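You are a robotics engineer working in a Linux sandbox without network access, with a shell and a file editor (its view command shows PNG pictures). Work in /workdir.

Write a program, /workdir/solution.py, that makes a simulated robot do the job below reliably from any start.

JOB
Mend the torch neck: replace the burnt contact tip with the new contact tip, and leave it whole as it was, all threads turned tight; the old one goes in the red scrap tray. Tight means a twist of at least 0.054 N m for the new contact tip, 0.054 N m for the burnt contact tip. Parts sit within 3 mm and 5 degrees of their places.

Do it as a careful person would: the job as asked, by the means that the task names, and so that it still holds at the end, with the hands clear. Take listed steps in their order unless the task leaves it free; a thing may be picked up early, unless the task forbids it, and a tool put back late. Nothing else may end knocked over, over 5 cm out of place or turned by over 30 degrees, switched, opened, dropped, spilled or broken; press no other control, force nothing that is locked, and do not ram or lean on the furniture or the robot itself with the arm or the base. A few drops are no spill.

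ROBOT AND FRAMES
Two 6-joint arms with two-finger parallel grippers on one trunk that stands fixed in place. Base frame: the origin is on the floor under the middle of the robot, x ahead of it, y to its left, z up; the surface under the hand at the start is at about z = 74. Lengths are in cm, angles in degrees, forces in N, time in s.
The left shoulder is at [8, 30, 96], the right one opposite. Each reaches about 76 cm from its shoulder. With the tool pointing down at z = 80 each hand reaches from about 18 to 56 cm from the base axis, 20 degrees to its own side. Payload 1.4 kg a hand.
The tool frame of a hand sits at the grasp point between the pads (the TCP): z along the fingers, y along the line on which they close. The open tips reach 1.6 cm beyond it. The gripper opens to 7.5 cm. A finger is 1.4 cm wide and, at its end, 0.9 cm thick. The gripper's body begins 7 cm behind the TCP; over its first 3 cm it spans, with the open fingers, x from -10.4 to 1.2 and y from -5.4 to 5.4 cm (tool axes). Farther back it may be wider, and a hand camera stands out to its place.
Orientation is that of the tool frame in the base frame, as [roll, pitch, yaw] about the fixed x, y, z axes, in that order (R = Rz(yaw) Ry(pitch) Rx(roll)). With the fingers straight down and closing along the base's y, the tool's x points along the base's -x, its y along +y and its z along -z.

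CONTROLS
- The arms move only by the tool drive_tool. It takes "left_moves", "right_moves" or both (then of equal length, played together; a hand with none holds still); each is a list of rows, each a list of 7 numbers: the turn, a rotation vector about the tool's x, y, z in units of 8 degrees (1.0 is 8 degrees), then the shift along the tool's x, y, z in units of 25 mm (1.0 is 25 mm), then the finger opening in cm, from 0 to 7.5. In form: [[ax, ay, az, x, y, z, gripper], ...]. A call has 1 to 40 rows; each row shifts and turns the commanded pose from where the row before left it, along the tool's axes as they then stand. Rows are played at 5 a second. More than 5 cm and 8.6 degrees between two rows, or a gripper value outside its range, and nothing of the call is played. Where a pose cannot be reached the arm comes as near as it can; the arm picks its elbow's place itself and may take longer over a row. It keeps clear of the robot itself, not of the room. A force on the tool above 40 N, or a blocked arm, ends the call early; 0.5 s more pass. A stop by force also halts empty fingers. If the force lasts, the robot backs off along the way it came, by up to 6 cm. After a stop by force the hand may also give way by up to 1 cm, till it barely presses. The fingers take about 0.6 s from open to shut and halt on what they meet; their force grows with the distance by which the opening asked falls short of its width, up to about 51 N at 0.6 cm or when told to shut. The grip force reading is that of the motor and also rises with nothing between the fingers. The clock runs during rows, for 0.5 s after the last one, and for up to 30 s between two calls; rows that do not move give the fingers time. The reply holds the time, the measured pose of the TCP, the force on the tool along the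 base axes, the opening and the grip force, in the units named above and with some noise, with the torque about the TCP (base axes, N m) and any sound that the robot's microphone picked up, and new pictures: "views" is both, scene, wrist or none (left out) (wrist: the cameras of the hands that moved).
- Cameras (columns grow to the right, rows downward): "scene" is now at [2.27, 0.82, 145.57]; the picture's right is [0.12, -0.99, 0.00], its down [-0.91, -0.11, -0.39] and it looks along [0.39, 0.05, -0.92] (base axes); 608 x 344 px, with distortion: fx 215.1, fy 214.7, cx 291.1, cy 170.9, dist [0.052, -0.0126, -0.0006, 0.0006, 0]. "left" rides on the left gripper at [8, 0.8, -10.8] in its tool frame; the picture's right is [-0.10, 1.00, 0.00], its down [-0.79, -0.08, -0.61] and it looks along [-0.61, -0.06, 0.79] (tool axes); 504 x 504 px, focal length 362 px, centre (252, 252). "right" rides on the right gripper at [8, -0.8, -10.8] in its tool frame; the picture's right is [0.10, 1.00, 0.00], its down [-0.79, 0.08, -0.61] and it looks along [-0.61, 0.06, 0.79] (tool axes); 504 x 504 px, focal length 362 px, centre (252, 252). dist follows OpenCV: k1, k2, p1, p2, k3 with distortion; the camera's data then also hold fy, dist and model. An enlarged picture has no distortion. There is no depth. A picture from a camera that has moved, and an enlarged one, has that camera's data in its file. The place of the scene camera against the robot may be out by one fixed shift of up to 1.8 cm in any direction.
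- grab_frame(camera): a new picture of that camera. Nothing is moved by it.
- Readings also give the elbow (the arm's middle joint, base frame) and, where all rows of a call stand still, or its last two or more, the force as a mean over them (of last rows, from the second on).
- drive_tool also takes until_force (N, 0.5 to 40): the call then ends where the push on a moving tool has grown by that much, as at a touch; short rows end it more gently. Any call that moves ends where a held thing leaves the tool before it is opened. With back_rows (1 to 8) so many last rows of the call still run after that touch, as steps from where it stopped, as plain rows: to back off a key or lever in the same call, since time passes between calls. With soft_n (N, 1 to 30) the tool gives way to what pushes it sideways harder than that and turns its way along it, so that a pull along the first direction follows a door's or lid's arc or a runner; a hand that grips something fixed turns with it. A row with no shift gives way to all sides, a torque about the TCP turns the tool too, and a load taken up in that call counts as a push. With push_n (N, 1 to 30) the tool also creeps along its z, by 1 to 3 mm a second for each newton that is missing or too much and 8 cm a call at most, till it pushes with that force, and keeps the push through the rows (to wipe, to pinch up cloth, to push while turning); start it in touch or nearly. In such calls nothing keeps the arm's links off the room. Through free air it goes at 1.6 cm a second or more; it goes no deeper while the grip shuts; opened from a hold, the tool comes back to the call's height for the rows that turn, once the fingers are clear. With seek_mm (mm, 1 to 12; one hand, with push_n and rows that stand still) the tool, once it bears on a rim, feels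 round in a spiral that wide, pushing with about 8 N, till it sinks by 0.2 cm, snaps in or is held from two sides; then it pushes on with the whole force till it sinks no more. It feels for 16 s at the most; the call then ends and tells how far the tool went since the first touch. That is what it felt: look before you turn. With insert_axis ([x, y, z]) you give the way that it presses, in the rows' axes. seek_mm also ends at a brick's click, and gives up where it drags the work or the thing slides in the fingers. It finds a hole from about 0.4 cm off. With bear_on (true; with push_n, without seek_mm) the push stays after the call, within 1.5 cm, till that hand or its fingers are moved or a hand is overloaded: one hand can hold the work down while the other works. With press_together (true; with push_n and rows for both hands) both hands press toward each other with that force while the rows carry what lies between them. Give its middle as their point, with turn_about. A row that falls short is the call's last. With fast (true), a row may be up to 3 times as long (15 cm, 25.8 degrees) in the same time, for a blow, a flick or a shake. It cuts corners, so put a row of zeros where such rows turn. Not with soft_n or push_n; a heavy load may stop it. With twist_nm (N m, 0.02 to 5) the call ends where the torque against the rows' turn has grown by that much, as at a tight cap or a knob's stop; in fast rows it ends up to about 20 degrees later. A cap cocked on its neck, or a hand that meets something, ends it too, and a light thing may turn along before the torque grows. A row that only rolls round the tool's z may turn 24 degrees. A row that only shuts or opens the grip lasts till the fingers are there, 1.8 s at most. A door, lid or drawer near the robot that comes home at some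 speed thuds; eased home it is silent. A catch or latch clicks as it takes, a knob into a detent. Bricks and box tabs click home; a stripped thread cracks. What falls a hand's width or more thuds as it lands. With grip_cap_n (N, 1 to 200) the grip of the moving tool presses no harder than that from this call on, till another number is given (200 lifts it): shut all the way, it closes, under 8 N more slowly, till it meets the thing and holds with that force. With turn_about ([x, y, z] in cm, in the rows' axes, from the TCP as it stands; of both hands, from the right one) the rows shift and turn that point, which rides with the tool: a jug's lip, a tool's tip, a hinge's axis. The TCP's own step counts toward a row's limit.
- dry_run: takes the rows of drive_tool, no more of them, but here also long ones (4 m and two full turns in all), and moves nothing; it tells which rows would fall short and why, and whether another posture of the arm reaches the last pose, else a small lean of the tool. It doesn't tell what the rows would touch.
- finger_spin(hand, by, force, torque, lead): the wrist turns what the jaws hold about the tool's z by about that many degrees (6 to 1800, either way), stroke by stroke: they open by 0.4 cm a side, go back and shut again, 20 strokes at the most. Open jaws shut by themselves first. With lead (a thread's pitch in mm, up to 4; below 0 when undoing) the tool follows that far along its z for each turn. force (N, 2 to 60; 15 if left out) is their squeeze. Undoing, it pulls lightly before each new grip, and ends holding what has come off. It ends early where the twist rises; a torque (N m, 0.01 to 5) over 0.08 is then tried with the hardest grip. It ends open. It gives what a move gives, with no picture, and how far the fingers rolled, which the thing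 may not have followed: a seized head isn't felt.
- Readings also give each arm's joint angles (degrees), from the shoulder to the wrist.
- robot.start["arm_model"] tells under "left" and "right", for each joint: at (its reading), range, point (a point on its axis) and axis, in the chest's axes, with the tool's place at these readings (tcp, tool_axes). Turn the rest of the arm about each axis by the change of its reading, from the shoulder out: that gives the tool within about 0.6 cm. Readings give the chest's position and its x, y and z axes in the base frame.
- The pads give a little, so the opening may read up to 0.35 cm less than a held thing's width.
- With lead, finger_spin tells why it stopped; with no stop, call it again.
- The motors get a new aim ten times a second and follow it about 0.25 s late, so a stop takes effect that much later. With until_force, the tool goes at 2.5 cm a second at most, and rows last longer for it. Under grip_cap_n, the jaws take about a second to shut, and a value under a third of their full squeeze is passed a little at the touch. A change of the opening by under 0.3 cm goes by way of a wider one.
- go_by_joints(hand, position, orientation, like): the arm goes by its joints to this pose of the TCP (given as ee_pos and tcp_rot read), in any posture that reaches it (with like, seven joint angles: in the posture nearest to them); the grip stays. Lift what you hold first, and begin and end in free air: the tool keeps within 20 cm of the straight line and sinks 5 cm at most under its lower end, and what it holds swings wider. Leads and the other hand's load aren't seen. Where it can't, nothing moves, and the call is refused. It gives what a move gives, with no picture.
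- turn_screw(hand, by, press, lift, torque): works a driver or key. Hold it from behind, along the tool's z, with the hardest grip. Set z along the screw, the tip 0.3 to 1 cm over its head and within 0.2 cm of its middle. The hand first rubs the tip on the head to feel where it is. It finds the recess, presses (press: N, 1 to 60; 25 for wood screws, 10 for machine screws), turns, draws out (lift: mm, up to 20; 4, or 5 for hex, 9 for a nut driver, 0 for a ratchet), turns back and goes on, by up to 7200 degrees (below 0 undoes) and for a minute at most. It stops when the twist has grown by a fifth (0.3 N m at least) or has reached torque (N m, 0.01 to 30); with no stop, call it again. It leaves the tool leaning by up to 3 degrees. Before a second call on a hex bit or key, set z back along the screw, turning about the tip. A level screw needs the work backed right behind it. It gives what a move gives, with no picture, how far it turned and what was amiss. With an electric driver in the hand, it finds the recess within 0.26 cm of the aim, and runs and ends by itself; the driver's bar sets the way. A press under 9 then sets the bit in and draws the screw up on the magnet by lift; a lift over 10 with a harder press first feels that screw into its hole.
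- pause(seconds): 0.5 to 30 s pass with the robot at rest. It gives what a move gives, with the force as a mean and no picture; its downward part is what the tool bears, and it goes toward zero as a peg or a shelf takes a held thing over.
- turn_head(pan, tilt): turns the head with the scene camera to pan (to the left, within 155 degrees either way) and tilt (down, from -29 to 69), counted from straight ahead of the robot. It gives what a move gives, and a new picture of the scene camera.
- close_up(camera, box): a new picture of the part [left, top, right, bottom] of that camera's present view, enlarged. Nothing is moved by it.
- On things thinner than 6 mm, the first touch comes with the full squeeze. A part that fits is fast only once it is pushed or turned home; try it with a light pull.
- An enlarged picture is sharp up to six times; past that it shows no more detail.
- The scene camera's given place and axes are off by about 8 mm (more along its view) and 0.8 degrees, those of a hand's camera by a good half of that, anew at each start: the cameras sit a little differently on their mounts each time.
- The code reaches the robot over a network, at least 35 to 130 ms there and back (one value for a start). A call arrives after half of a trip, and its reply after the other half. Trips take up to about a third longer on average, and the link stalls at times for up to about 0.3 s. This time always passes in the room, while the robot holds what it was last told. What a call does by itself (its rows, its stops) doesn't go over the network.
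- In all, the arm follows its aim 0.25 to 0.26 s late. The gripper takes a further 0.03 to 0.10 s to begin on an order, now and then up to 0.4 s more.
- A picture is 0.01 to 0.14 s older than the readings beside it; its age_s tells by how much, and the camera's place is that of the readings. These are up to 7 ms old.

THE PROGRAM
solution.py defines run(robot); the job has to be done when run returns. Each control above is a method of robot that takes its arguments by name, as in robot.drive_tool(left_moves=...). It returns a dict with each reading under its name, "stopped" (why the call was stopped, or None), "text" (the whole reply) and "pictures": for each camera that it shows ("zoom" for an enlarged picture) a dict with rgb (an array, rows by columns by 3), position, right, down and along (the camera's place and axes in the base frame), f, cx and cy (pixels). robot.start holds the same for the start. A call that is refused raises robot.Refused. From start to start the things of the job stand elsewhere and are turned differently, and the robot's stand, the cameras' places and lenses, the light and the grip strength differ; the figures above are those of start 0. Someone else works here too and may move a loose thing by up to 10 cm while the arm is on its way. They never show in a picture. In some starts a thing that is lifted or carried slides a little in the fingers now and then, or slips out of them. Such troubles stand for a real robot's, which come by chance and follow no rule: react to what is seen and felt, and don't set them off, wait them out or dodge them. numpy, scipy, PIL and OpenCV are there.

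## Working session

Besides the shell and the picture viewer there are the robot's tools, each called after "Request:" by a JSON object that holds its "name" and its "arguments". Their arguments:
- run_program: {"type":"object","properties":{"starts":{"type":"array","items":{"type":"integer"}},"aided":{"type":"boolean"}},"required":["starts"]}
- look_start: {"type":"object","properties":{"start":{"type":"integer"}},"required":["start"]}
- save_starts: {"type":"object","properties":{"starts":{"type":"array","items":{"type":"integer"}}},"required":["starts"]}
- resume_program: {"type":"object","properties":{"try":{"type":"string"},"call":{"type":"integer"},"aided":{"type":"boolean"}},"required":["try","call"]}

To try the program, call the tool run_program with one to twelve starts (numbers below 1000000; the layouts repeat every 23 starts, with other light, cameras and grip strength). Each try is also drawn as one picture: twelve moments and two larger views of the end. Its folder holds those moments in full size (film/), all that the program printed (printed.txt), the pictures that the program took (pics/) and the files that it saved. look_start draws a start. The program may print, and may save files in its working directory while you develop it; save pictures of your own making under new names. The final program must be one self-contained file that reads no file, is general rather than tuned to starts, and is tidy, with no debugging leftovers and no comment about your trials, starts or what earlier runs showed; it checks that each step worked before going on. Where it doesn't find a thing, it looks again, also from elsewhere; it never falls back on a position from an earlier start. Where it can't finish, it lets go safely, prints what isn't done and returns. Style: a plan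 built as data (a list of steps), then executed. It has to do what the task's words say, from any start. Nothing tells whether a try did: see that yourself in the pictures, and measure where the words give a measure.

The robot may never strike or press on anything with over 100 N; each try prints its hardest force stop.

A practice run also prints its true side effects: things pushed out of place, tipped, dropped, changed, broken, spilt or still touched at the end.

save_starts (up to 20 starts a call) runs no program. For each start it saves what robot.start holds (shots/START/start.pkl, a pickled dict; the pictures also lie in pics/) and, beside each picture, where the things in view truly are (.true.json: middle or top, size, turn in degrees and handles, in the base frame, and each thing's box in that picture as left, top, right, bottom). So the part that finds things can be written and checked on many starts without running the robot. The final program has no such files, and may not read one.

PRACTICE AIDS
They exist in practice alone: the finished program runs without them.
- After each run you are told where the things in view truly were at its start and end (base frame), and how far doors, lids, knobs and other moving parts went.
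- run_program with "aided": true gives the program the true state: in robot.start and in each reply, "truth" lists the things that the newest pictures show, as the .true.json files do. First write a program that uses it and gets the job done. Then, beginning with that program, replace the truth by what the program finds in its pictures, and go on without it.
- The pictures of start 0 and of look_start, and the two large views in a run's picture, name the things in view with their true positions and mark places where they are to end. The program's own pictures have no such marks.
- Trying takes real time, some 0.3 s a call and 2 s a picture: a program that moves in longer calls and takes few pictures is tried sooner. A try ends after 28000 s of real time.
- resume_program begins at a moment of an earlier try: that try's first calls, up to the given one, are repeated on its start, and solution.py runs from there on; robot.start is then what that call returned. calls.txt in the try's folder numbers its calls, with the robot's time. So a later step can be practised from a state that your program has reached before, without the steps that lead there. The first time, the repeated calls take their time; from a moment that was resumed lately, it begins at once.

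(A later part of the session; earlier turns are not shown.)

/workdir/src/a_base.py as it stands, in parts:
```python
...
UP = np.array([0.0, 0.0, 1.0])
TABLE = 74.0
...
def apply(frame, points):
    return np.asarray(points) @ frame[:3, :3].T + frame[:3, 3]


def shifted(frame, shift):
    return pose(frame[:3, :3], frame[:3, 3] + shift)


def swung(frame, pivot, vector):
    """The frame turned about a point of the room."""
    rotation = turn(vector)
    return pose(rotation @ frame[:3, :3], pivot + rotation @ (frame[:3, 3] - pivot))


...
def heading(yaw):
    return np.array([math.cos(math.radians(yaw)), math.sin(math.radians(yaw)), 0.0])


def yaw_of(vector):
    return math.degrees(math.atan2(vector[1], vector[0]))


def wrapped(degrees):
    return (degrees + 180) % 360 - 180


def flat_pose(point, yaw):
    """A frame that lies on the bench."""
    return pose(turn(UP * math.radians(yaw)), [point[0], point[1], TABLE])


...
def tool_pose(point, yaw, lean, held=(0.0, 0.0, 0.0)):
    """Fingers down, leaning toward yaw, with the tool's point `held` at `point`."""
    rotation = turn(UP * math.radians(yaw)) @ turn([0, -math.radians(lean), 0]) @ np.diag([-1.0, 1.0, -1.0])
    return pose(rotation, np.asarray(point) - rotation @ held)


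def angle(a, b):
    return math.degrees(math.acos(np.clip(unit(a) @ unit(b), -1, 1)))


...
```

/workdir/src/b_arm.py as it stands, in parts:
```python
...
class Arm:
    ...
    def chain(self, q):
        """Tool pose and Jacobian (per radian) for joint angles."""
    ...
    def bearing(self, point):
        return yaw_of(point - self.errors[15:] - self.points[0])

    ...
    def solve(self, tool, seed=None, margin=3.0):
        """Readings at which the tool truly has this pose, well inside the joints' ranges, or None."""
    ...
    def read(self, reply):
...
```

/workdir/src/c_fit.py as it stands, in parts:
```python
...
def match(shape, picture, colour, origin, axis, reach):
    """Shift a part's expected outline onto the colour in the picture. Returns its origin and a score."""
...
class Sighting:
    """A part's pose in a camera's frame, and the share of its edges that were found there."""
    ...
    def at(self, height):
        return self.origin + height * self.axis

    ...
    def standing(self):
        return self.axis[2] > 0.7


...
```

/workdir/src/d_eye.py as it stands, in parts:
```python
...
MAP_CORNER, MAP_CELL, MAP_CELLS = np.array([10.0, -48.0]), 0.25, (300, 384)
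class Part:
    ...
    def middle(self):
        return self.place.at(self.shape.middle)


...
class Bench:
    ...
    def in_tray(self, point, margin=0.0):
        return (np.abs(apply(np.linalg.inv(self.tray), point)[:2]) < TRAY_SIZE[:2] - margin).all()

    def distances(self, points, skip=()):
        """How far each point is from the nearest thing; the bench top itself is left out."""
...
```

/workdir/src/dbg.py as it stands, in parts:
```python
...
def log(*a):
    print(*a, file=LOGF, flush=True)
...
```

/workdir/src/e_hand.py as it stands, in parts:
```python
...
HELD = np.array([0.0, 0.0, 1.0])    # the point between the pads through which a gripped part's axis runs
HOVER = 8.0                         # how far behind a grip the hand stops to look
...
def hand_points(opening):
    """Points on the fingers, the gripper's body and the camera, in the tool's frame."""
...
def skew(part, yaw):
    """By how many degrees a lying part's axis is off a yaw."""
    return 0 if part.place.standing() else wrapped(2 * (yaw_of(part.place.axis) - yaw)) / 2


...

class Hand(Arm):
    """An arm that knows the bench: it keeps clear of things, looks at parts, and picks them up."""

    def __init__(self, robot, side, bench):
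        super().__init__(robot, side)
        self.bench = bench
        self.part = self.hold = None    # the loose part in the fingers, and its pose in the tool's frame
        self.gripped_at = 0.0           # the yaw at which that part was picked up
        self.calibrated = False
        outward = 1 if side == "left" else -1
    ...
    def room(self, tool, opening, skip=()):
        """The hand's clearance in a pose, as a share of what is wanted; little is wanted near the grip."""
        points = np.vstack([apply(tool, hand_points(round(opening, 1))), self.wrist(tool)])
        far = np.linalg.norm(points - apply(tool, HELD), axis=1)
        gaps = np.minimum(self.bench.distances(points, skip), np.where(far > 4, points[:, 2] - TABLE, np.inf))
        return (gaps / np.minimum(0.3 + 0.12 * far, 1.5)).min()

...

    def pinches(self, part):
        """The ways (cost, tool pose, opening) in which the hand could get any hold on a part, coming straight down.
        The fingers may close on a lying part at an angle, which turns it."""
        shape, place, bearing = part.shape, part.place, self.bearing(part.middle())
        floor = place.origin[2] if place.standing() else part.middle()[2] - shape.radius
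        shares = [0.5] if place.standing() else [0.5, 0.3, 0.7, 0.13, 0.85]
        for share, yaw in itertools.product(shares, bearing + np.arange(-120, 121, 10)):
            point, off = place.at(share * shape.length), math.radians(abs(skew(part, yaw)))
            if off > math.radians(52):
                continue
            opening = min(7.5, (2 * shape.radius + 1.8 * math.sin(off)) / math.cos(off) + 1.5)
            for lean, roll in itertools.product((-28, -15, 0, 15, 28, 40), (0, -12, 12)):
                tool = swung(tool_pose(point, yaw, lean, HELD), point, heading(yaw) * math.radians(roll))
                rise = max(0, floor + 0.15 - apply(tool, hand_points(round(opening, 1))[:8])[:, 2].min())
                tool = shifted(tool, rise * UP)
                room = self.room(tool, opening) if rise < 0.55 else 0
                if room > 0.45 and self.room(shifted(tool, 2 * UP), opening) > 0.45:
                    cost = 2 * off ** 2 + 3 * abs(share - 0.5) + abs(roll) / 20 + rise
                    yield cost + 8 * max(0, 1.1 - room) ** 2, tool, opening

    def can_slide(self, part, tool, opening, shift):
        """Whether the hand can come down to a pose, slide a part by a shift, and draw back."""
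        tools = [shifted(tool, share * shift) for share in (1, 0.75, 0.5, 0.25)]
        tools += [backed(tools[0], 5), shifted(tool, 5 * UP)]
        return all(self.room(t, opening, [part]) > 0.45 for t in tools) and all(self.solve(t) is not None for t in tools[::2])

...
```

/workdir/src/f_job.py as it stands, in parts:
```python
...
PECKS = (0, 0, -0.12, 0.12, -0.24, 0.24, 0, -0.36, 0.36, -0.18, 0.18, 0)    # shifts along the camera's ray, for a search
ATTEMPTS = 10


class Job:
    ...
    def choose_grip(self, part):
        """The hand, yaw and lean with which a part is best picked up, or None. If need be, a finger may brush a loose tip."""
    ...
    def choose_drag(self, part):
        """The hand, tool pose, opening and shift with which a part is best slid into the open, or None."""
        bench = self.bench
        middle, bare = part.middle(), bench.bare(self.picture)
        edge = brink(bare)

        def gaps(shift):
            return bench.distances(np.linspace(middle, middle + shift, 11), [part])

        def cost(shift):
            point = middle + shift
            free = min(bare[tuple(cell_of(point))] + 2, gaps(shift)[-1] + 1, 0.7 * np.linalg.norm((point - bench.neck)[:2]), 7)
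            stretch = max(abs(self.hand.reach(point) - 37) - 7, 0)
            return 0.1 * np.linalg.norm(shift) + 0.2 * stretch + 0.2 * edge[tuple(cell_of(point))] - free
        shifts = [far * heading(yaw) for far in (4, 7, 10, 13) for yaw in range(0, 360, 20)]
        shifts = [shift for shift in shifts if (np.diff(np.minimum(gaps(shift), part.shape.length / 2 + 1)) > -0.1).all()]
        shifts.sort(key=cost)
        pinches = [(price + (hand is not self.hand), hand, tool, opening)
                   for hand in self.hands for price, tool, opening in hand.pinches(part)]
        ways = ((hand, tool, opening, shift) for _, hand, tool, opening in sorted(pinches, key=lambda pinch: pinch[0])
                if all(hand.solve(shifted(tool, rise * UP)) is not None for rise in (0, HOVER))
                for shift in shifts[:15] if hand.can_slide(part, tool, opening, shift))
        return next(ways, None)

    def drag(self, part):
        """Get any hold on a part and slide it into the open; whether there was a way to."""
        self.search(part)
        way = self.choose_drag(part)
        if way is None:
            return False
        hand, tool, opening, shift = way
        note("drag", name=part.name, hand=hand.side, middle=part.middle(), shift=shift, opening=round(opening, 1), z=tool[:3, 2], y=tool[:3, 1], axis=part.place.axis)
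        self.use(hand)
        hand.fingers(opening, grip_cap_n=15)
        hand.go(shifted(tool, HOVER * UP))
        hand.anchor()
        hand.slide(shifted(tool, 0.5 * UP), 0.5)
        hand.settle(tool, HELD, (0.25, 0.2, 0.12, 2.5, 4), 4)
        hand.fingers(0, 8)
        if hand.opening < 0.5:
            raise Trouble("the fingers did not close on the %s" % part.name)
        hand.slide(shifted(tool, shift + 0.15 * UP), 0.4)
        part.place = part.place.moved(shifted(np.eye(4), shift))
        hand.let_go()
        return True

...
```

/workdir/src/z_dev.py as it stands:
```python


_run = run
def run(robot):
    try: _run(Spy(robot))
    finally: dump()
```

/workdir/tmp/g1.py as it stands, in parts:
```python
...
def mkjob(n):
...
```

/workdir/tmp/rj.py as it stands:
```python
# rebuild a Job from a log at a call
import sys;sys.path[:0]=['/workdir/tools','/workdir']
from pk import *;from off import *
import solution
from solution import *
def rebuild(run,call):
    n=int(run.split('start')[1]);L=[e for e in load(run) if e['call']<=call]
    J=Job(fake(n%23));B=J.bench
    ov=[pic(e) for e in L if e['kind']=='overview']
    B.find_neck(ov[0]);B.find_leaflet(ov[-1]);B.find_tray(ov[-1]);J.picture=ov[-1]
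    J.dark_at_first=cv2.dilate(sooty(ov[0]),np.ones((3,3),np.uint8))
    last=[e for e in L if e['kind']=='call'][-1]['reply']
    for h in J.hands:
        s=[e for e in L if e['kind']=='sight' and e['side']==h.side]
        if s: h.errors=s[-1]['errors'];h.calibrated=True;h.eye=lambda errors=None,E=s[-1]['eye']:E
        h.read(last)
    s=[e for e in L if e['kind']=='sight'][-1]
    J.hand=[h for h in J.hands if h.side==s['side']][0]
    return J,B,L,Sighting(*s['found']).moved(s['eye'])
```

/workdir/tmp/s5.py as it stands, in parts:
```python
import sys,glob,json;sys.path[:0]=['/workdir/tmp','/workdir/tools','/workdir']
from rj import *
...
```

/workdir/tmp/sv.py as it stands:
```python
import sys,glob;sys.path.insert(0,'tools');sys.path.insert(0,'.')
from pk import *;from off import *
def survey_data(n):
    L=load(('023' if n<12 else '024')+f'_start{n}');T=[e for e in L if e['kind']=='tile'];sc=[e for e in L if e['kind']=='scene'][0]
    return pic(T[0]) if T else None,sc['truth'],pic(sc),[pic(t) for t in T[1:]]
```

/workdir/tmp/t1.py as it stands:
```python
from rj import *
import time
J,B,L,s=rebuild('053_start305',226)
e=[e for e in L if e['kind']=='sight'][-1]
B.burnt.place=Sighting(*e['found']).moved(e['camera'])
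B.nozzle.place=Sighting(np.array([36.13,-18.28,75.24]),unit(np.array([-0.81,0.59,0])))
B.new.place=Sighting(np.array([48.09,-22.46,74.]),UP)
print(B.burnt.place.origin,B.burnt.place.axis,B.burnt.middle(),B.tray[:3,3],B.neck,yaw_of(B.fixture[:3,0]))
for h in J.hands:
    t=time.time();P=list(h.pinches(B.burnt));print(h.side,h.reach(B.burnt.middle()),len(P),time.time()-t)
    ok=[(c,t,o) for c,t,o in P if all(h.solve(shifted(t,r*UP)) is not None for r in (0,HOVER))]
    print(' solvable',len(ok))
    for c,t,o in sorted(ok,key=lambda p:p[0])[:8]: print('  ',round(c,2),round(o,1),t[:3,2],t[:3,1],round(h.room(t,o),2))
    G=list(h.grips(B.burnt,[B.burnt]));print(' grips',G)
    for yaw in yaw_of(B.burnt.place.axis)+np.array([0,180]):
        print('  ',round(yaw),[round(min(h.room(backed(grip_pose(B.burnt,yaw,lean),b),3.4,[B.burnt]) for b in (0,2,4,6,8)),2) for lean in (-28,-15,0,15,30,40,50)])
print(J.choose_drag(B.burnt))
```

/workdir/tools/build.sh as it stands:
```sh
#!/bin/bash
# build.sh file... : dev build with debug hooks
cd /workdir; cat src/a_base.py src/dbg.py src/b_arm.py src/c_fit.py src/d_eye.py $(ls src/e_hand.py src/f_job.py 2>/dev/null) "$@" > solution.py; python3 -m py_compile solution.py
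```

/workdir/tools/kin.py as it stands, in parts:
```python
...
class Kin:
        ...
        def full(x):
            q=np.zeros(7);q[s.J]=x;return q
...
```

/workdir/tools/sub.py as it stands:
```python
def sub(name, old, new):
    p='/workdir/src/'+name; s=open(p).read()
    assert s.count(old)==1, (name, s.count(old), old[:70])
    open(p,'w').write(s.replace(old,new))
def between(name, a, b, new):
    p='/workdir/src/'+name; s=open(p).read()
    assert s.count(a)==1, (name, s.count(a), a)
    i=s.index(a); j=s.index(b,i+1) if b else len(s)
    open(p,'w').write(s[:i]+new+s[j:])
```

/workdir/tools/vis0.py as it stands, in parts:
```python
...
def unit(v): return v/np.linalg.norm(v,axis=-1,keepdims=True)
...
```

```bash
cd /workdir; cat tmp/g1.py; cat > tmp/e1.py <<'EOF'
import sys; sys.path.insert(0,'/workdir/tools')
from sub import *
between('e_hand.py', '    def pinches(self, part):', '    def can_slide(', '''    def pinches(self, part):
        """The ways (cost, tool pose, opening) in which the hand could get any hold on a part, coming straight down."""
        floor = part.place.origin[2] if part.place.standing() else part.middle()[2] - part.shape.radius
        for cost, point, yaw, opening in pinch_points(part, self.bearing(part.middle())):
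            for lean, roll in itertools.product((-28, -15, 0, 15, 28, 40), (0, -12, 12)):
                tool = swung(tool_pose(point, yaw, lean, HELD), point, heading(yaw) * math.radians(roll))
                rise = max(0, floor + 0.15 - apply(tool, hand_points(round(opening, 1))[:8])[:, 2].min())
                tool = shifted(tool, rise * UP)
                room = self.room(tool, opening) if rise < 0.55 else 0
                if room > 0.45 and self.room(shifted(tool, 2 * UP), opening) > 0.45:
                    yield cost + abs(roll) / 20 + rise + 8 * max(0, 1.1 - room) ** 2, tool, opening

''')
sub('e_hand.py', '''class Hand(Arm):
''', '''def pinch_points(part, bearing):
    """Where (cost, point, yaw, opening) the fingers could close on a part. On a lying one they may close at an angle,
    which turns it, or on its two ends."""
    shape, place = part.shape, part.place
    shares = [0.5] if place.standing() else [0.5, 0.3, 0.7, 0.13, 0.85]
    for share, yaw in itertools.product(shares, bearing + np.arange(-120, 121, 10)):
        point, off = place.at(share * shape.length), math.radians(abs(skew(part, yaw)))
        if off < math.radians(52):
            opening = (2 * shape.radius + 1.8 * math.sin(off)) / math.cos(off) + 1.5
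            yield 2 * off ** 2 + 3 * abs(share - 0.5), point, yaw, min(7.5, opening)
        elif off >= math.radians(85) and share == 0.5:
            for aside in (0, -0.5, 0.5):
                yield 0.3 * shape.length + abs(aside), point + aside * heading(yaw), yaw, min(7.5, shape.length + 1.8)


class Hand(Arm):
''')
EOF
python3 tmp/e1.py; bash tools/build.sh src/z_dev.py; cd tmp; python3 t1.py
```

```text
import sys;sys.path.insert(0,'/workdir/tmp')
from sv import *
from solution import *
import time
TIPS={3:(62.4,7.8),5:(31,-12)}
def mkjob(n):
    J=Job(fake(n));B=J.bench;T=things(n)
    B.neck=np.r_[T['gas nozzle']['centre'][:2],84.4];B.fixture=flat_pose(B.neck,T['gas nozzle']['yaw']+180)
    B.tray=flat_pose(T['red scrap tray']['centre'],T['red scrap tray']['yaw'])
    L=T.get('leaflet',dict(centre=[75.2,1,0],yaw=-84));y=L['yaw']+90
    R=turn(UP*math.radians(y))@turn([0,-math.radians(54),0]);B.leaflet=pose(R,np.r_[L['centre'][:2],74]-9.65*heading(y)+R@[2.8,-8.7,0])
    tip=np.r_[T['new contact tip']['centre'][:2] if 'new contact tip' in T else TIPS[n],74]
    B.new.place=Sighting(tip,UP)
    others=[B.tray[:3,3],tip]
    J.hand=min(J.hands,key=lambda hand:max(hand.reach(B.neck)+12,*map(hand.reach,others)));J.hand.calibrated=True
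    return J,B
if __name__=='__main__':
  for n in range(23):
    J,B=mkjob(n);t0=time.time();h=J.hand
    B.nozzle.place=Sighting(B.neck,UP);J.choose_grip(B.nozzle);g0=LOG[-1];B.nozzle.place=None
    t1=time.time()
    hh,yaw,lean=J.choose_grip(B.new);g=LOG[-1];t2=time.time()
    hold=B.new.place.moved(np.linalg.inv(grip_pose(B.new,yaw,lean)));y=np.array(J.yaws_at_neck(hh,B.new,hold))-hh.bearing(B.neck)
    room=min(hh.room(backed(grip_pose(B.new,yaw,lean),b),3.4,[B.new]) for b in (0,2,4,6,8))
    h.part=B.burnt;h.hold=Sighting(HELD+1.5*np.array([.26,0,.966]),-np.array([.26,0,.966]));h.opening=1.1
    w=h.way_down(B.tray[:3,3]+.4*UP,[15,22,30,38,45,52],8)
    print(n,h.side,'noz',g0['yaw'],g0['lean'],'tip',g['hand'],g['yaw'],g['lean'],g['cost'],'room %.1f'%room,y.round(),'tray',w and (round(w[0]-h.bearing(B.tray[:3,3])),w[1]),'%.1f %.1f'%(t1-t0,t2-t1))
[35.03 -3.8  74.65] [-0.99 -0.13  0.02] [32.65 -4.1  74.69] [33.    4.75 74.  ] [ 43.35 -13.81  84.4 ] 91.4982419013977
left 43.31651941160732 0 0.9605758190155029
 solvable 0
 grips []
   -173 [np.float64(-0.38), np.float64(-0.39), np.float64(-0.41), np.float64(-0.44), np.float64(-0.42), np.float64(-0.41), np.float64(-0.39)]
   7 [np.float64(-1.05), np.float64(-0.81), np.float64(-0.45), np.float64(-0.44), np.float64(-0.44), np.float64(-0.45), np.float64(-0.46)]
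right 37.168206750346414 0 0.6784608364105225
 solvable 0
 grips []
   -173 [np.float64(-0.38), np.float64(-0.39), np.float64(-0.41), np.float64(-0.44), np.float64(-0.42), np.float64(-0.41), np.float64(-0.39)]
   7 [np.float64(-1.05), np.float64(-0.81), np.float64(-0.45), np.float64(-0.44), np.float64(-0.44), np.float64(-0.45), np.float64(-0.46)]
None
```

```bash
cd /workdir/tmp; cat >> t1.py <<'EOF'
part=B.burnt;floor=part.middle()[2]-part.shape.radius
for h in J.hands:
  for cost,point,yaw,opening in pinch_points(part,h.bearing(part.middle())):
    if opening>5.9 and cost>1.2 and abs(skew(part,yaw))>80:
      out=[]
      for lean in (-28,-15,0,15,28,40):
        tool=tool_pose(point,yaw,lean,HELD)
        rise=max(0,floor+0.15-apply(tool,hand_points(round(opening,1))[:8])[:,2].min());tool=shifted(tool,rise*UP)
        out.append((round(rise,2),round(h.room(tool,opening),2),h.solve(tool) is not None))
      print(h.side,round(yaw),round(cost,1),[(float(a),float(b),c) for a,b,c in out])
EOF
python3 t1.py | tail -14
```

```text
   -173 [np.float64(-0.38), np.float64(-0.39), np.float64(-0.41), np.float64(-0.44), np.float64(-0.42), np.float64(-0.41), np.float64(-0.39)]
   7 [np.float64(-1.05), np.float64(-0.81), np.float64(-0.45), np.float64(-0.44), np.float64(-0.44), np.float64(-0.45), np.float64(-0.46)]
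right 37.168206750346414 0 0.6658046245574951
 solvable 0
 grips []
   -173 [np.float64(-0.38), np.float64(-0.39), np.float64(-0.41), np.float64(-0.44), np.float64(-0.42), np.float64(-0.41), np.float64(-0.39)]
   7 [np.float64(-1.05), np.float64(-0.81), np.float64(-0.45), np.float64(-0.44), np.float64(-0.44), np.float64(-0.45), np.float64(-0.46)]
None
left -82 1.3 [(0.39, -0.06, False), (0.26, 0.32, False), (0.07, 0.32, True), (0.23, 0.32, True), (0.34, 0.19, True), (0.4, -0.11, True)]
left -82 1.8 [(0.39, -0.02, False), (0.26, 0.32, True), (0.07, 0.32, True), (0.23, 0.03, True), (0.34, -0.3, True), (0.4, -0.27, True)]
left -82 1.8 [(0.39, -0.06, False), (0.26, 0.32, False), (0.07, 0.32, True), (0.23, 0.32, True), (0.34, 0.32, True), (0.4, 0.03, True)]
right 93 1.3 [(0.39, -0.32, True), (0.26, -0.33, True), (0.07, -0.19, True), (0.23, -0.19, True), (0.34, 0.32, True), (0.4, 0.32, True)]
right 93 1.8 [(0.39, -0.33, True), (0.26, -0.27, True), (0.07, -0.05, True), (0.23, 0.32, True), (0.34, 0.32, True), (0.4, 0.32, True)]
right 93 1.8 [(0.39, -0.38, True), (0.26, -0.31, True), (0.07, -0.09, True), (0.23, -0.31, True), (0.34, 0.27, True), (0.4, 0.32, True)]
```

```bash
cd /workdir; cat > tmp/e1.py <<'EOF'
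import sys; sys.path.insert(0,'/workdir/tools')
from sub import *
sub('e_hand.py', '''        gaps = np.minimum(self.bench.distances(points, skip), np.where(far > 4, points[:, 2] - TABLE, np.inf))
''', '''        heights = np.where(far > max(4, opening / 2 + 1.6), points[:, 2] - TABLE, np.inf)
        gaps = np.minimum(self.bench.distances(points, skip), heights)
''')
EOF
python3 tmp/e1.py; bash tools/build.sh src/z_dev.py; cd tmp; python3 t1.py | sed -n 1,32p | cut -c1-200
cat > cov4.py <<'EOF'
import sys;sys.path[:0]=['/workdir/tmp','/workdir/tools','/workdir']
from g1 import *
import multiprocessing as mp, solution as S
def mk(a):
    n,kind,which,k=a;rng=np.random.default_rng([n,kind,which,k]);J,B=mkjob(n)
    B.bare=lambda p:np.full(MAP_CELLS,9.0);S.brink=lambda b:np.zeros(MAP_CELLS)
    part=B.nozzle if which else B.burnt
    if part is B.nozzle: B.new.place=Sighting(B.neck+2.4*UP,UP)
    r=part.shape.radius
    while True:
        if kind==2:
            c=B.neck*[1,1,0]+heading(rng.uniform(0,360))*8*math.sqrt(rng.uniform())+UP*(74+r);ax=heading(rng.uniform(0,360))
        else:
            frame,cx,hx,hy=(B.tray,0,6.5,4.5) if kind==0 else (B.fixture,8,5.7,3.8)
            side=rng.integers(4);gap=r+rng.uniform(0,1)**2*2.5;t=rng.uniform(-1,1)
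            loc=[(cx+hx+gap,t*hy),(cx-hx-gap,t*hy),(cx+t*hx,hy+gap),(cx+t*hx,-hy-gap)][side]
            c=apply(frame,[*loc,r]);ax=heading(yaw_of(frame[:3,0])+(90 if side<2 else 0)+rng.normal(0,12)+180*rng.integers(2))
            if np.linalg.norm((c-B.neck)[:2])>24: continue
        P=Sighting(c-ax*part.shape.middle,ax)
        if B.distances(np.array([P.at(h) for h in np.linspace(0,part.shape.length,8)])).min()>r*.9 and not B.in_tray(c):break
    part.place=P
    return J,B,part,(apply(np.linalg.inv(B.fixture),part.middle())[:2].round(1).tolist(),round(wrapped(yaw_of(P.axis)-yaw_of(B.fixture[:3,0]))))
def one(a):
    J,B,part,loc=mk(a);t=time.time()
    if J.choose_grip(part) is not None: return a,loc,'grip',time.time()-t
    w=J.choose_drag(part)
    if w is None: return a,loc,'none',time.time()-t
    return a,loc,'ends' if abs(w[1][:3,1]@part.place.axis)>.95 else 'drag',time.time()-t
if __name__=='__main__':
    R=mp.Pool().map(one,[(n,kind,which,k) for n in range(23) for kind in range(3) for which in range(2) for k in range(2)],1)
    for which in range(2):
        for kind in range(3):
            print(['tip','nozzle'][which],['tray','plate','neck'][kind],dict(collections.Counter(r[2] for r in R if r[0][1:3]==(kind,which))))
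    print('longest',max(r[3] for r in R));print([(r[0],r[1]) for r in R if r[2]=='none'])
EOF
time python3 cov4.py
```

```text
[35.03 -3.8  74.65] [-0.99 -0.13  0.02] [32.65 -4.1  74.69] [33.    4.75 74.  ] [ 43.35 -13.81  84.4 ] 91.4982419013977
left 43.31651941160732 9 1.143996000289917
 solvable 6
   1.33 6.0 [ 0.  0. -1.] [0.99 0.14 0.  ] 1.15
   1.84 6.0 [ 0.  0. -1.] [0.99 0.14 0.  ] 1.07
   2.0 6.0 [ 0.04 -0.26 -0.97] [0.99 0.14 0.  ] 1.07
   3.54 6.0 [ 0.04 -0.26 -0.97] [0.99 0.14 0.  ] 0.59
   3.94 6.0 [ 0.  0. -1.] [0.99 0.14 0.  ] 0.59
   4.16 6.0 [ 0.07 -0.46 -0.88] [0.99 0.14 0.  ] 0.59
 grips []
   -173 [np.float64(-0.38), np.float64(-0.39), np.float64(-0.41), np.float64(-0.44), np.float64(-0.42), np.float64(-0.41), np.float64(-0.39)]
   7 [np.float64(-1.05), np.float64(-0.81), np.float64(-0.45), np.float64(-0.44), np.float64(-0.44), np.float64(-0.45), np.float64(-0.46)]
right 37.168206750346414 4 0.862382173538208
 solvable 4
   2.4 6.0 [-0.03  0.47 -0.88] [-1.   -0.06  0.  ] 0.9
   3.52 6.0 [-0.04  0.64 -0.77] [-1.   -0.06  0.  ] 0.69
   4.57 6.0 [-0.04  0.64 -0.77] [-1.   -0.06  0.  ] 0.5
   4.96 6.0 [-0.03  0.47 -0.88] [-1.   -0.06  0.  ] 0.45
 grips []
   -173 [np.float64(-0.38), np.float64(-0.39), np.float64(-0.41), np.float64(-0.44), np.float64(-0.42), np.float64(-0.41), np.float64(-0.39)]
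   7 [np.float64(-1.05), np.float64(-0.81), np.float64(-0.45), np.float64(-0.44), np.float64(-0.44), np.float64(-0.45), np.float64(-0.46)]
(<solution.Hand object at 0x7f0fe6d41940>, array([[-0.14,  0.99,  0.  , 32.95],
       [ 0.99,  0.14,  0.  , -4.07],
       [ 0.  ,  0.  , -1.  , 75.75],
       [ 0.  ,  0.  ,  0.  ,  1.  ]]), np.float64(6.0), array([-5.36, -4.5 ,  0.  ]))
left -82 1.3 [(0.39, -0.06, False), (0.26, 1.24, False), (0.07, 1.15, True), (0.23, 0.59, True), (0.34, 0.19, True), (0.4, -0.11, True)]
left -82 1.8 [(0.39, -0.02, False), (0.26, 0.61, True), (0.07, 0.59, True), (0.23, 0.03, True), (0.34, -0.3, True), (0.4, -0.27, True)]
left -82 1.8 [(0.39, -0.06, False), (0.26, 1.06, False), (0.07, 1.07, True), (0.23, 1.07, True), (0.34, 0.59, True), (0.4, 0.03, True)]
right 93 1.3 [(0.39, -0.32, True), (0.26, -0.33, True), (0.07, -0.19, True), (0.23, -0.19, True), (0.34, 0.45, True), (0.4, 0.5, True)]
right 93 1.8 [(0.39, -0.33, True), (0.26, -0.27, True), (0.07, -0.05, True), (0.23, 0.36, True), (0.34, 0.9, True), (0.4, 0.69, True)]
right 93 1.8 [(0.39, -0.38, True), (0.26, -0.31, True), (0.07, -0.09, True), (0.23, -0.31, True), (0.34, 0.27, True), (0.4, 0.35, True)]
tip tray {'ends': 15, 'none': 21, 'drag': 8, 'grip': 2}
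tip plate {'none': 27, 'ends': 10, 'drag': 9}
tip neck {'grip': 13, 'none': 7, 'ends': 3, 'drag': 23}
nozzle tray {'grip': 5, 'drag': 29, 'none': 12}
nozzle plate {'drag': 34, 'none': 10, 'grip': 2}
nozzle neck {'grip': 17, 'drag': 29}
longest 5.51279616355896
[((0, 1, 0, 0), ([11.4, 5.2], 168)), ((0, 1, 0, 1), ([9.6, 4.5], -5)), ((0, 1, 1, 1), ([0.4, -2.2], 81)), ((0, 2, 0, 1), ([-0.6, -4.9], 151)), ((1, 0, 0, 0), ([11.5, 7.6], -83)), ((1, 1, 0, 1), ([6.8, -6.7], 26)), ((1, 1, 1, 0), ([0.2, 0.7], -103)), ((2, 0, 0, 0), ([18.2, 4.3], 176)), ((2, 1, 0, 0), ([-0.1, -2.2], -67)), ((3, 1, 0, 0), ([6.2, -4.8], 8)), ((3, 1, 0, 1), ([1.6, -2.7], 92)), ((3, 1, 1, 0), ([11.3, -5.4], -172)), ((4, 0, 1, 1), ([-2.7, 12.0], -48)), ((4, 1, 0, 0), ([1.2, -2.7], -84)), ((4, 1, 0, 1), ([1.4, -2.5], 108)), ((4, 1, 1, 1), ([-0.9, -2.4], -94)), ((4, 2, 0, 1), ([-0.5, -5.0], 46)), ((5, 0, 0, 0), ([18.8, 3.8], 5)), ((5, 1, 0, 0), ([4.7, -5.1], -170)), ((5, 1, 0, 1), ([3.2, 4.5], -171)), ((5, 2, 0, 0), ([-1.8, 0.6], 87)), ((6, 0, 0, 0), ([17.3, 4.9], 17)), ((6, 0, 1, 1), ([19.2, 3.4], 9)), ((6, 1, 0, 1), ([1.7, -3.4], -90)), ((6, 1, 1, 0), ([1.0, -1.4], 94)), ((6, 1, 1, 1), ([0.2, -2.6], 97)), ((7, 0, 0, 0), ([15.4, 17.6], -11)), ((7, 0, 0, 1), ([16.6, 5.1], 1)), ((7, 0, 1, 1), ([10.6, 11.8], 84)), ((7, 1, 0, 0), ([13.6, 5.0], 7)), ((7, 1, 0, 1), ([9.8, 4.5], -2)), ((8, 0, 0, 1), ([13.4, 4.7], 169)), ((8, 0, 1, 1), ([11.0, 12.4], -97)), ((8, 1, 0, 1), ([3.5, -4.8], -174)), ((8, 1, 1, 0), ([1.1, 1.7], 87)), ((8, 1, 1, 1), ([0.4, -1.6], -90)), ((8, 2, 0, 0), ([0.3, 3.6], 44)), ((9, 0, 0, 0), ([11.4, 10.6], -73)), ((9, 1, 0, 0), ([-0.1, 2.8], 74)), ((10, 1, 0, 0), ([12.3, -5.8], 2)), ((10, 1, 1, 0), ([-0.1, -1.3], -89)), ((11, 0, 0, 1), ([16.3, 4.8], 169)), ((11, 0, 1, 0), ([10.9, 11.3], -94)), ((11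, 0, 1, 1), ([11.1, 10.0], -87)), ((11, 1, 0, 0), ([-0.4, 3.2], 111)), ((12, 0, 0, 1), ([-10.9, 17.7], 172)), ((12, 0, 1, 0), ([-10.0, 17.9], 167)), ((12, 1, 0, 1), ([-0.1, 3.8], 98)), ((13, 0, 0, 0), ([15.0, 17.4], 1)), ((13, 0, 1, 0), ([19.1, 4.5], -4)), ((13, 0, 1, 1), ([18.6, 3.8], -175)), ((13, 1, 0, 1), ([7.1, 4.8], 171)), ((13, 1, 1, 1), ([-0.1, -1.3], -81)), ((14, 0, 0, 1), ([-1.9, 2.4], -153)), ((14, 0, 1, 0), ([2.1, 16.5], 175)), ((15, 0, 1, 1), ([10.5, 9.2], -82)), ((16, 0, 0, 1), ([11.0, 10.3], 78)), ((17, 0, 0, 1), ([15.6, 16.1], 5)), ((17, 0, 1, 0), ([9.1, 13.2], 88)), ((17, 1, 0, 0), ([1.2, 1.3], -85)), ((17, 1, 0, 1), ([0.2, -2.4], 93)), ((18, 0, 0, 0), ([17.1, 16.4], 7)), ((18, 0, 0, 1), ([11.0, 7.1], -77)), ((18, 1, 0, 0), ([4.0, -6.0], -163)), ((18, 1, 0, 1), ([-0.3, -2.0], -90)), ((19, 0, 0, 1), ([15.2, 15.6], 180)), ((19, 1, 0, 1), ([1.6, -2.2], 95)), ((20, 0, 0, 0), ([17.2, 16.1], 2)), ((20, 1, 0, 0), ([11.8, 5.4], 172)), ((20, 1, 0, 1), ([1.5, 1.4], -88)), ((20, 2, 0, 1), ([-0.3, -7.3], -84)), ((21, 0, 0, 0), ([23.0, 4.3], 8)), ((21, 0, 0, 1), ([11.5, 8.3], 94)), ((22, 0, 0, 1), ([-2.5, -0.2], 16)), ((22, 1, 0, 1), ([1.0, 2.3], 99)), ((22, 2, 0, 0), ([3.0, 4.9], -167)), ((22, 2, 0, 1), ([-0.7, 1.3], 20))]
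real	5m11.574s
user	10m17.760s
sys	0m0.318s
```

```bash
cd /workdir/tmp; cat > cov5.py <<'EOF'
import sys,re,glob;sys.path[:0]=['/workdir/tmp','/workdir/tools','/workdir']
from g1 import *
import multiprocessing as mp, solution as S, os
C=[]
for d in sorted(glob.glob('/workdir/runs/*_start*')):
    if not os.path.exists(d+'/log.txt'): continue
    T={};want=False
    lines=open(d+'/log.txt').read().split('\n')
    for i,l in enumerate(lines):
        m=re.match(r'#(\d+)\s+TRUE (.*?) \[(.*?)\] tilt (\S+) yaw (\S+)',l)
        if m: T[m[2]]=(np.array(eval(m[3])),float(m[4]),float(m[5]))
        if 'left the tool' in l and 'TROUBLE' in l or 'HOOK dropped' in l: want='hook' if 'HOOK' in l else 'nat'
        if want and 'survey' in l:
            for k,(c,t,y) in T.items():
                if 'tray' not in k and t>60 and 74<c[2]<77.5: C.append((d.split('/')[-1],want,k,tuple(c),y,T.get('red scrap tray')))
            want=False
seen=set();C=[c for c in C if (c[0],c[2],c[3]) not in seen and not seen.add((c[0],c[2],c[3]))]
def one(c):
    run,how,name,p,y,tray=c;n=int(run.split('start')[1])%23;J,B=mkjob(n)
    B.bare=lambda p:np.full(MAP_CELLS,9.0);S.brink=lambda b:np.zeros(MAP_CELLS)
    if tray: B.tray=flat_pose(tray[0],tray[2])
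    part={'gas nozzle':B.nozzle,'burnt contact tip':B.burnt,'new contact tip':B.new}[name]
    if part is not B.new: B.new.place=None
    p=np.array(p)
    if B.in_tray(p): return run,how,name,'tray'
    ax=heading(y-90);part.place=Sighting(p-ax*part.shape.length/2,ax)
    gap=B.distances(np.array([part.place.at(h) for h in np.linspace(0,part.shape.length,8)]),[part]).min()-part.shape.radius
    loc=apply(np.linalg.inv(B.fixture),p)[:2].round(1).tolist(),round(wrapped(y-90-yaw_of(B.fixture[:3,0]))),round(gap,1)
    if J.choose_grip(part) is not None: return run,how,name,'grip',loc
    w=J.choose_drag(part)
    return run,how,name,'none' if w is None else 'ends' if abs(w[1][:3,1]@ax)>.95 else 'drag',loc
if __name__=='__main__':
    print(len(C));R=mp.Pool().map(one,C,1)
    print(collections.Counter((r[1],r[3]) for r in R))
    for r in R:
        if r[3] not in('grip','tray'): print(r)
EOF
time python3 cov5.py
```

```text
44
Counter({('nat', 'grip'): 18, ('hook', 'drag'): 7, ('hook', 'grip'): 6, ('nat', 'drag'): 5, ('nat', 'tray'): 3, ('hook', 'none'): 2, ('nat', 'none'): 1, ('hook', 'tray'): 1, ('nat', 'ends'): 1})
('032_start0', 'hook', 'new contact tip', 'drag', ([-3.1, -1.2], 121, np.float64(3.5)))
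('032_start1', 'hook', 'burnt contact tip', 'none', ([2.5, -5.0], -173, np.float64(0.4)))
('032_start11', 'nat', 'burnt contact tip', 'drag', ([-4.0, -3.2], 54, np.float64(3.4)))
('032_start6', 'nat', 'gas nozzle', 'drag', ([-6.6, 8.8], 87, np.float64(3.7)))
('034_start11', 'hook', 'burnt contact tip', 'drag', ([-11.3, 3.0], 116, np.float64(-0.8)))
('034_start12', 'hook', 'new contact tip', 'drag', ([5.4, 5.2], 58, np.float64(-1.0)))
('034_start13', 'hook', 'burnt contact tip', 'drag', ([-2.9, 5.2], -115, np.float64(4.7)))
('034_start14', 'hook', 'burnt contact tip', 'none', ([5.3, 1.5], 90, np.float64(-0.2)))
('034_start15', 'hook', 'new contact tip', 'drag', ([-6.9, 0.1], 99, np.float64(2.2)))
('034_start15', 'nat', 'new contact tip', 'none', ([-2.4, -6.9], 19, np.float64(0.4)))
('034_start16', 'hook', 'burnt contact tip', 'drag', ([-8.1, 3.5], -6, np.float64(1.5)))
('034_start7', 'hook', 'new contact tip', 'drag', ([-3.1, -7.1], -47, np.float64(4.4)))
('040_start201', 'nat', 'new contact tip', 'drag', ([-6.4, -8.2], -116, np.float64(1.3)))
('040_start201', 'nat', 'gas nozzle', 'drag', ([-8.4, 0.5], -29, np.float64(-0.8)))
('040_start207', 'nat', 'gas nozzle', 'drag', ([-1.8, 1.4], -56, np.float64(0.6)))
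('053_start305', 'nat', 'burnt contact tip', 'ends', ([9.4, 10.3], -82, np.float64(2.2)))
real	0m18.937s
user	0m36.643s
sys	0m0.110s
```

```bash
cd /workdir; cat > tmp/e1.py <<'EOF'
import sys; sys.path.insert(0,'/workdir/tools')
from sub import *
between('e_hand.py', 'def pinch_points(', 'class Hand(Arm):', '''def pinches(part, bearing):
    """Where (cost, point, yaw, opening) the fingers could close on a part. On a lying one they may close at an angle,
    which turns it, or on its two ends."""
    shape, place = part.shape, part.place
    shares = [0.5] if place.standing() else [0.5, 0.3, 0.7, 0.13, 0.85]
    for share, yaw in itertools.product(shares, bearing + np.arange(-120, 121, 10)):
        point, off = place.at(share * shape.length), math.radians(abs(skew(part, yaw)))
        if off < math.radians(52):
            opening = (2 * shape.radius + 1.8 * math.sin(off)) / math.cos(off) + 1.5
            yield 2 * off ** 2 + 3 * abs(share - 0.5), point, yaw, min(7.5, opening)
        elif off >= math.radians(85) and share == 0.5:
            for aside in (0, -0.5, 0.5):
                yield 0.3 * shape.length + abs(aside), point + aside * heading(yaw), yaw, min(7.5, shape.length + 1.8)


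def nudges(part, bearing, way):
    """Where (cost, point, yaw, opening) the shut fingers could stand to push a lying part along a way."""
    half = part.shape.length / 2
    behind = part.place.at(half) - way * (abs(way @ part.place.axis) * half + part.shape.radius + 1.2)
    for aside, offset in itertools.product((0, -0.6, 0.6), range(-120, 121, 20)):
        yield abs(aside), behind + aside * np.cross(UP, way), bearing + offset, 0


''')
between('e_hand.py', '    def pinches(self, part):', '    def can_slide(', '''    def descents(self, part, stands):
        """The ways (cost, tool pose, opening) in which the hand could come straight down to some stands by a part."""
        floor = part.place.origin[2] if part.place.standing() else part.middle()[2] - part.shape.radius
        for cost, point, yaw, opening in stands(part, self.bearing(part.middle())):
            for lean, roll in itertools.product((-28, -15, 0, 15, 28, 40), (0, -12, 12)):
                tool = swung(tool_pose(point, yaw, lean, HELD), point, heading(yaw) * math.radians(roll))
                rise = max(0, floor + 0.15 - apply(tool, hand_points(round(opening, 1))[:8])[:, 2].min())
                tool = shifted(tool, rise * UP)
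                room = self.room(tool, opening) if rise < 0.55 else 0
                if room > 0.45 and self.room(shifted(tool, 2 * UP), opening) > 0.45:
                    yield cost + abs(roll) / 20 + rise + 8 * max(0, 1.1 - room) ** 2, tool, opening

''')
between('f_job.py', '        shifts = [far * heading(yaw) for far in (4, 7, 10, 13)', '    def drag(', '''
        def ways(stands, shifts):
            descents = [(price + (hand is not self.hand), hand, tool, opening)
                        for hand in self.hands for price, tool, opening in hand.descents(part, stands)]
            for _, hand, tool, opening in sorted(descents, key=lambda descent: descent[0]):
                if all(hand.solve(shifted(tool, rise * UP)) is not None for rise in (0, HOVER)):
                    yield from ((hand, tool, opening, shift) for shift in shifts if hand.can_slide(part, tool, opening, shift))
        shifts = [far * heading(yaw_of(part.place.axis) + off) for far in (4, 7, 10, 13) for off in range(0, 360, 20)]
        shifts = [shift for shift in shifts if (np.diff(np.minimum(gaps(shift), part.shape.length / 2 + 1)) > -0.1).all()]
        shifts.sort(key=cost)
        lengthwise = [shift for shift in shifts if abs(unit(shift) @ part.place.axis) > LENGTHWISE]
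        pushes = (way for shift in lengthwise for way in ways(functools.partial(nudges, way=unit(shift)), [shift]))
        return next(itertools.chain(ways(pinches, shifts[:15]), pushes), None)

''')
sub('f_job.py','ATTEMPTS = 10','ATTEMPTS = 10\nLENGTHWISE = 0.9')
EOF
python3 tmp/e1.py; bash tools/build.sh src/z_dev.py; cd tmp; cat > cov6.py <<'EOF'
from cov4 import *
import re
NONE=[(0,1,0,0),(0,1,0,1),(0,1,1,1),(0,2,0,1),(1,0,0,0),(1,1,0,1),(1,1,1,0),(2,0,0,0),(2,1,0,0),(3,1,0,0),(3,1,0,1),(3,1,1,0),(4,0,1,1),(4,1,0,0),(4,1,0,1),(4,1,1,1),(4,2,0,1),(5,0,0,0),(5,1,0,0),(5,1,0,1),(5,2,0,0),(6,0,0,0),(6,0,1,1),(6,1,0,1),(6,1,1,0),(6,1,1,1),(7,0,0,0),(7,0,0,1),(7,0,1,1),(7,1,0,0),(7,1,0,1),(8,0,0,1),(8,0,1,1),(8,1,0,1),(8,1,1,0),(8,1,1,1),(8,2,0,0),(9,0,0,0),(9,1,0,0),(10,1,0,0),(10,1,1,0),(11,0,0,1),(11,0,1,0),(11,0,1,1),(11,1,0,0),(12,0,0,1),(12,0,1,0),(12,1,0,1),(13,0,0,0),(13,0,1,0),(13,0,1,1),(13,1,0,1),(13,1,1,1),(14,0,0,1),(14,0,1,0),(15,0,1,1),(16,0,0,1),(17,0,0,1),(17,0,1,0),(17,1,0,0),(17,1,0,1),(18,0,0,0),(18,0,0,1),(18,1,0,0),(18,1,0,1),(19,0,0,1),(19,1,0,1),(20,0,0,0),(20,1,0,0),(20,1,0,1),(20,2,0,1),(21,0,0,0),(21,0,0,1),(22,0,0,1),(22,1,0,1),(22,2,0,0),(22,2,0,1)]
def two(a):
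    J,B,part,loc=mk(a);t=time.time()
    w=J.choose_drag(part)
    if w is None: return a,loc,'none',round(time.time()-t)
    return a,loc,'pinch' if w[2] else 'push',round(time.time()-t),round(angle(w[3],part.place.axis)),round(np.linalg.norm(w[3]))
if __name__=='__main__':
    R=mp.Pool().map(two,NONE,1)
    print(collections.Counter((r[0][2],r[2]) for r in R),'longest',max(r[3] for r in R))
    print([r[4:] for r in R if r[2]=='push']);print([(r[0],r[1]) for r in R if r[2]=='none'])
EOF
time python3 cov6.py
```

```text
Still running in the background as job /tmp/bash_jobs.1000/922469444aca (pid 6580).
```

```bash
cat /tmp/bash_jobs.1000/922469444aca/stdout /tmp/bash_jobs.1000/922469444aca/stderr
```

```text
Counter({(0, 'none'): 31, (0, 'push'): 23, (1, 'push'): 12, (1, 'none'): 10, (0, 'pinch'): 1}) longest 68
[(0, 4), (160, 4), (0, 4), (180, 7), (160, 10), (160, 10), (0, 4), (0, 7), (0, 4), (0, 10), (160, 4), (20, 4), (180, 4), (20, 10), (0, 4), (180, 7), (160, 7), (180, 4), (160, 13), (180, 7), (0, 4), (180, 7), (180, 10), (180, 7), (20, 4), (0, 4), (0, 13), (0, 4), (20, 10), (20, 7), (0, 13), (160, 13), (180, 13), (180, 4), (20, 10)]
[((0, 1, 0, 0), ([11.4, 5.2], 168)), ((0, 1, 1, 1), ([0.4, -2.2], 81)), ((0, 2, 0, 1), ([-0.6, -4.9], 151)), ((1, 0, 0, 0), ([11.5, 7.6], -83)), ((2, 0, 0, 0), ([18.2, 4.3], 176)), ((2, 1, 0, 0), ([-0.1, -2.2], -67)), ((3, 1, 0, 1), ([1.6, -2.7], 92)), ((4, 1, 0, 0), ([1.2, -2.7], -84)), ((4, 1, 0, 1), ([1.4, -2.5], 108)), ((4, 1, 1, 1), ([-0.9, -2.4], -94)), ((4, 2, 0, 1), ([-0.5, -5.0], 46)), ((6, 0, 1, 1), ([19.2, 3.4], 9)), ((6, 1, 0, 1), ([1.7, -3.4], -90)), ((6, 1, 1, 0), ([1.0, -1.4], 94)), ((6, 1, 1, 1), ([0.2, -2.6], 97)), ((7, 1, 0, 0), ([13.6, 5.0], 7)), ((8, 0, 0, 1), ([13.4, 4.7], 169)), ((8, 1, 1, 1), ([0.4, -1.6], -90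)), ((8, 2, 0, 0), ([0.3, 3.6], 44)), ((9, 1, 0, 0), ([-0.1, 2.8], 74)), ((10, 1, 1, 0), ([-0.1, -1.3], -89)), ((11, 0, 1, 1), ([11.1, 10.0], -87)), ((11, 1, 0, 0), ([-0.4, 3.2], 111)), ((12, 0, 0, 1), ([-10.9, 17.7], 172)), ((12, 0, 1, 0), ([-10.0, 17.9], 167)), ((13, 0, 1, 1), ([18.6, 3.8], -175)), ((14, 0, 0, 1), ([-1.9, 2.4], -153)), ((17, 0, 0, 1), ([15.6, 16.1], 5)), ((17, 1, 0, 0), ([1.2, 1.3], -85)), ((17, 1, 0, 1), ([0.2, -2.4], 93)), ((18, 0, 0, 1), ([11.0, 7.1], -77)), ((18, 1, 0, 1), ([-0.3, -2.0], -90)), ((19, 0, 0, 1), ([15.2, 15.6], 180)), ((19, 1, 0, 1), ([1.6, -2.2], 95)), ((20, 1, 0, 0), ([11.8, 5.4], 172)), ((20, 1, 0, 1), ([1.5, 1.4], -88)), ((20, 2, 0, 1), ([-0.3, -7.3], -84)), ((21, 0, 0, 1), ([11.5, 8.3], 94)), ((22, 0, 0, 1), ([-2.5, -0.2], 16)), ((22, 1, 0, 1), ([1.0, 2.3], 99)), ((22, 2, 0, 1), ([-0.7, 1.3], 20))]

real	9m41.944s
user	19m11.184s
sys	0m0.277s
```

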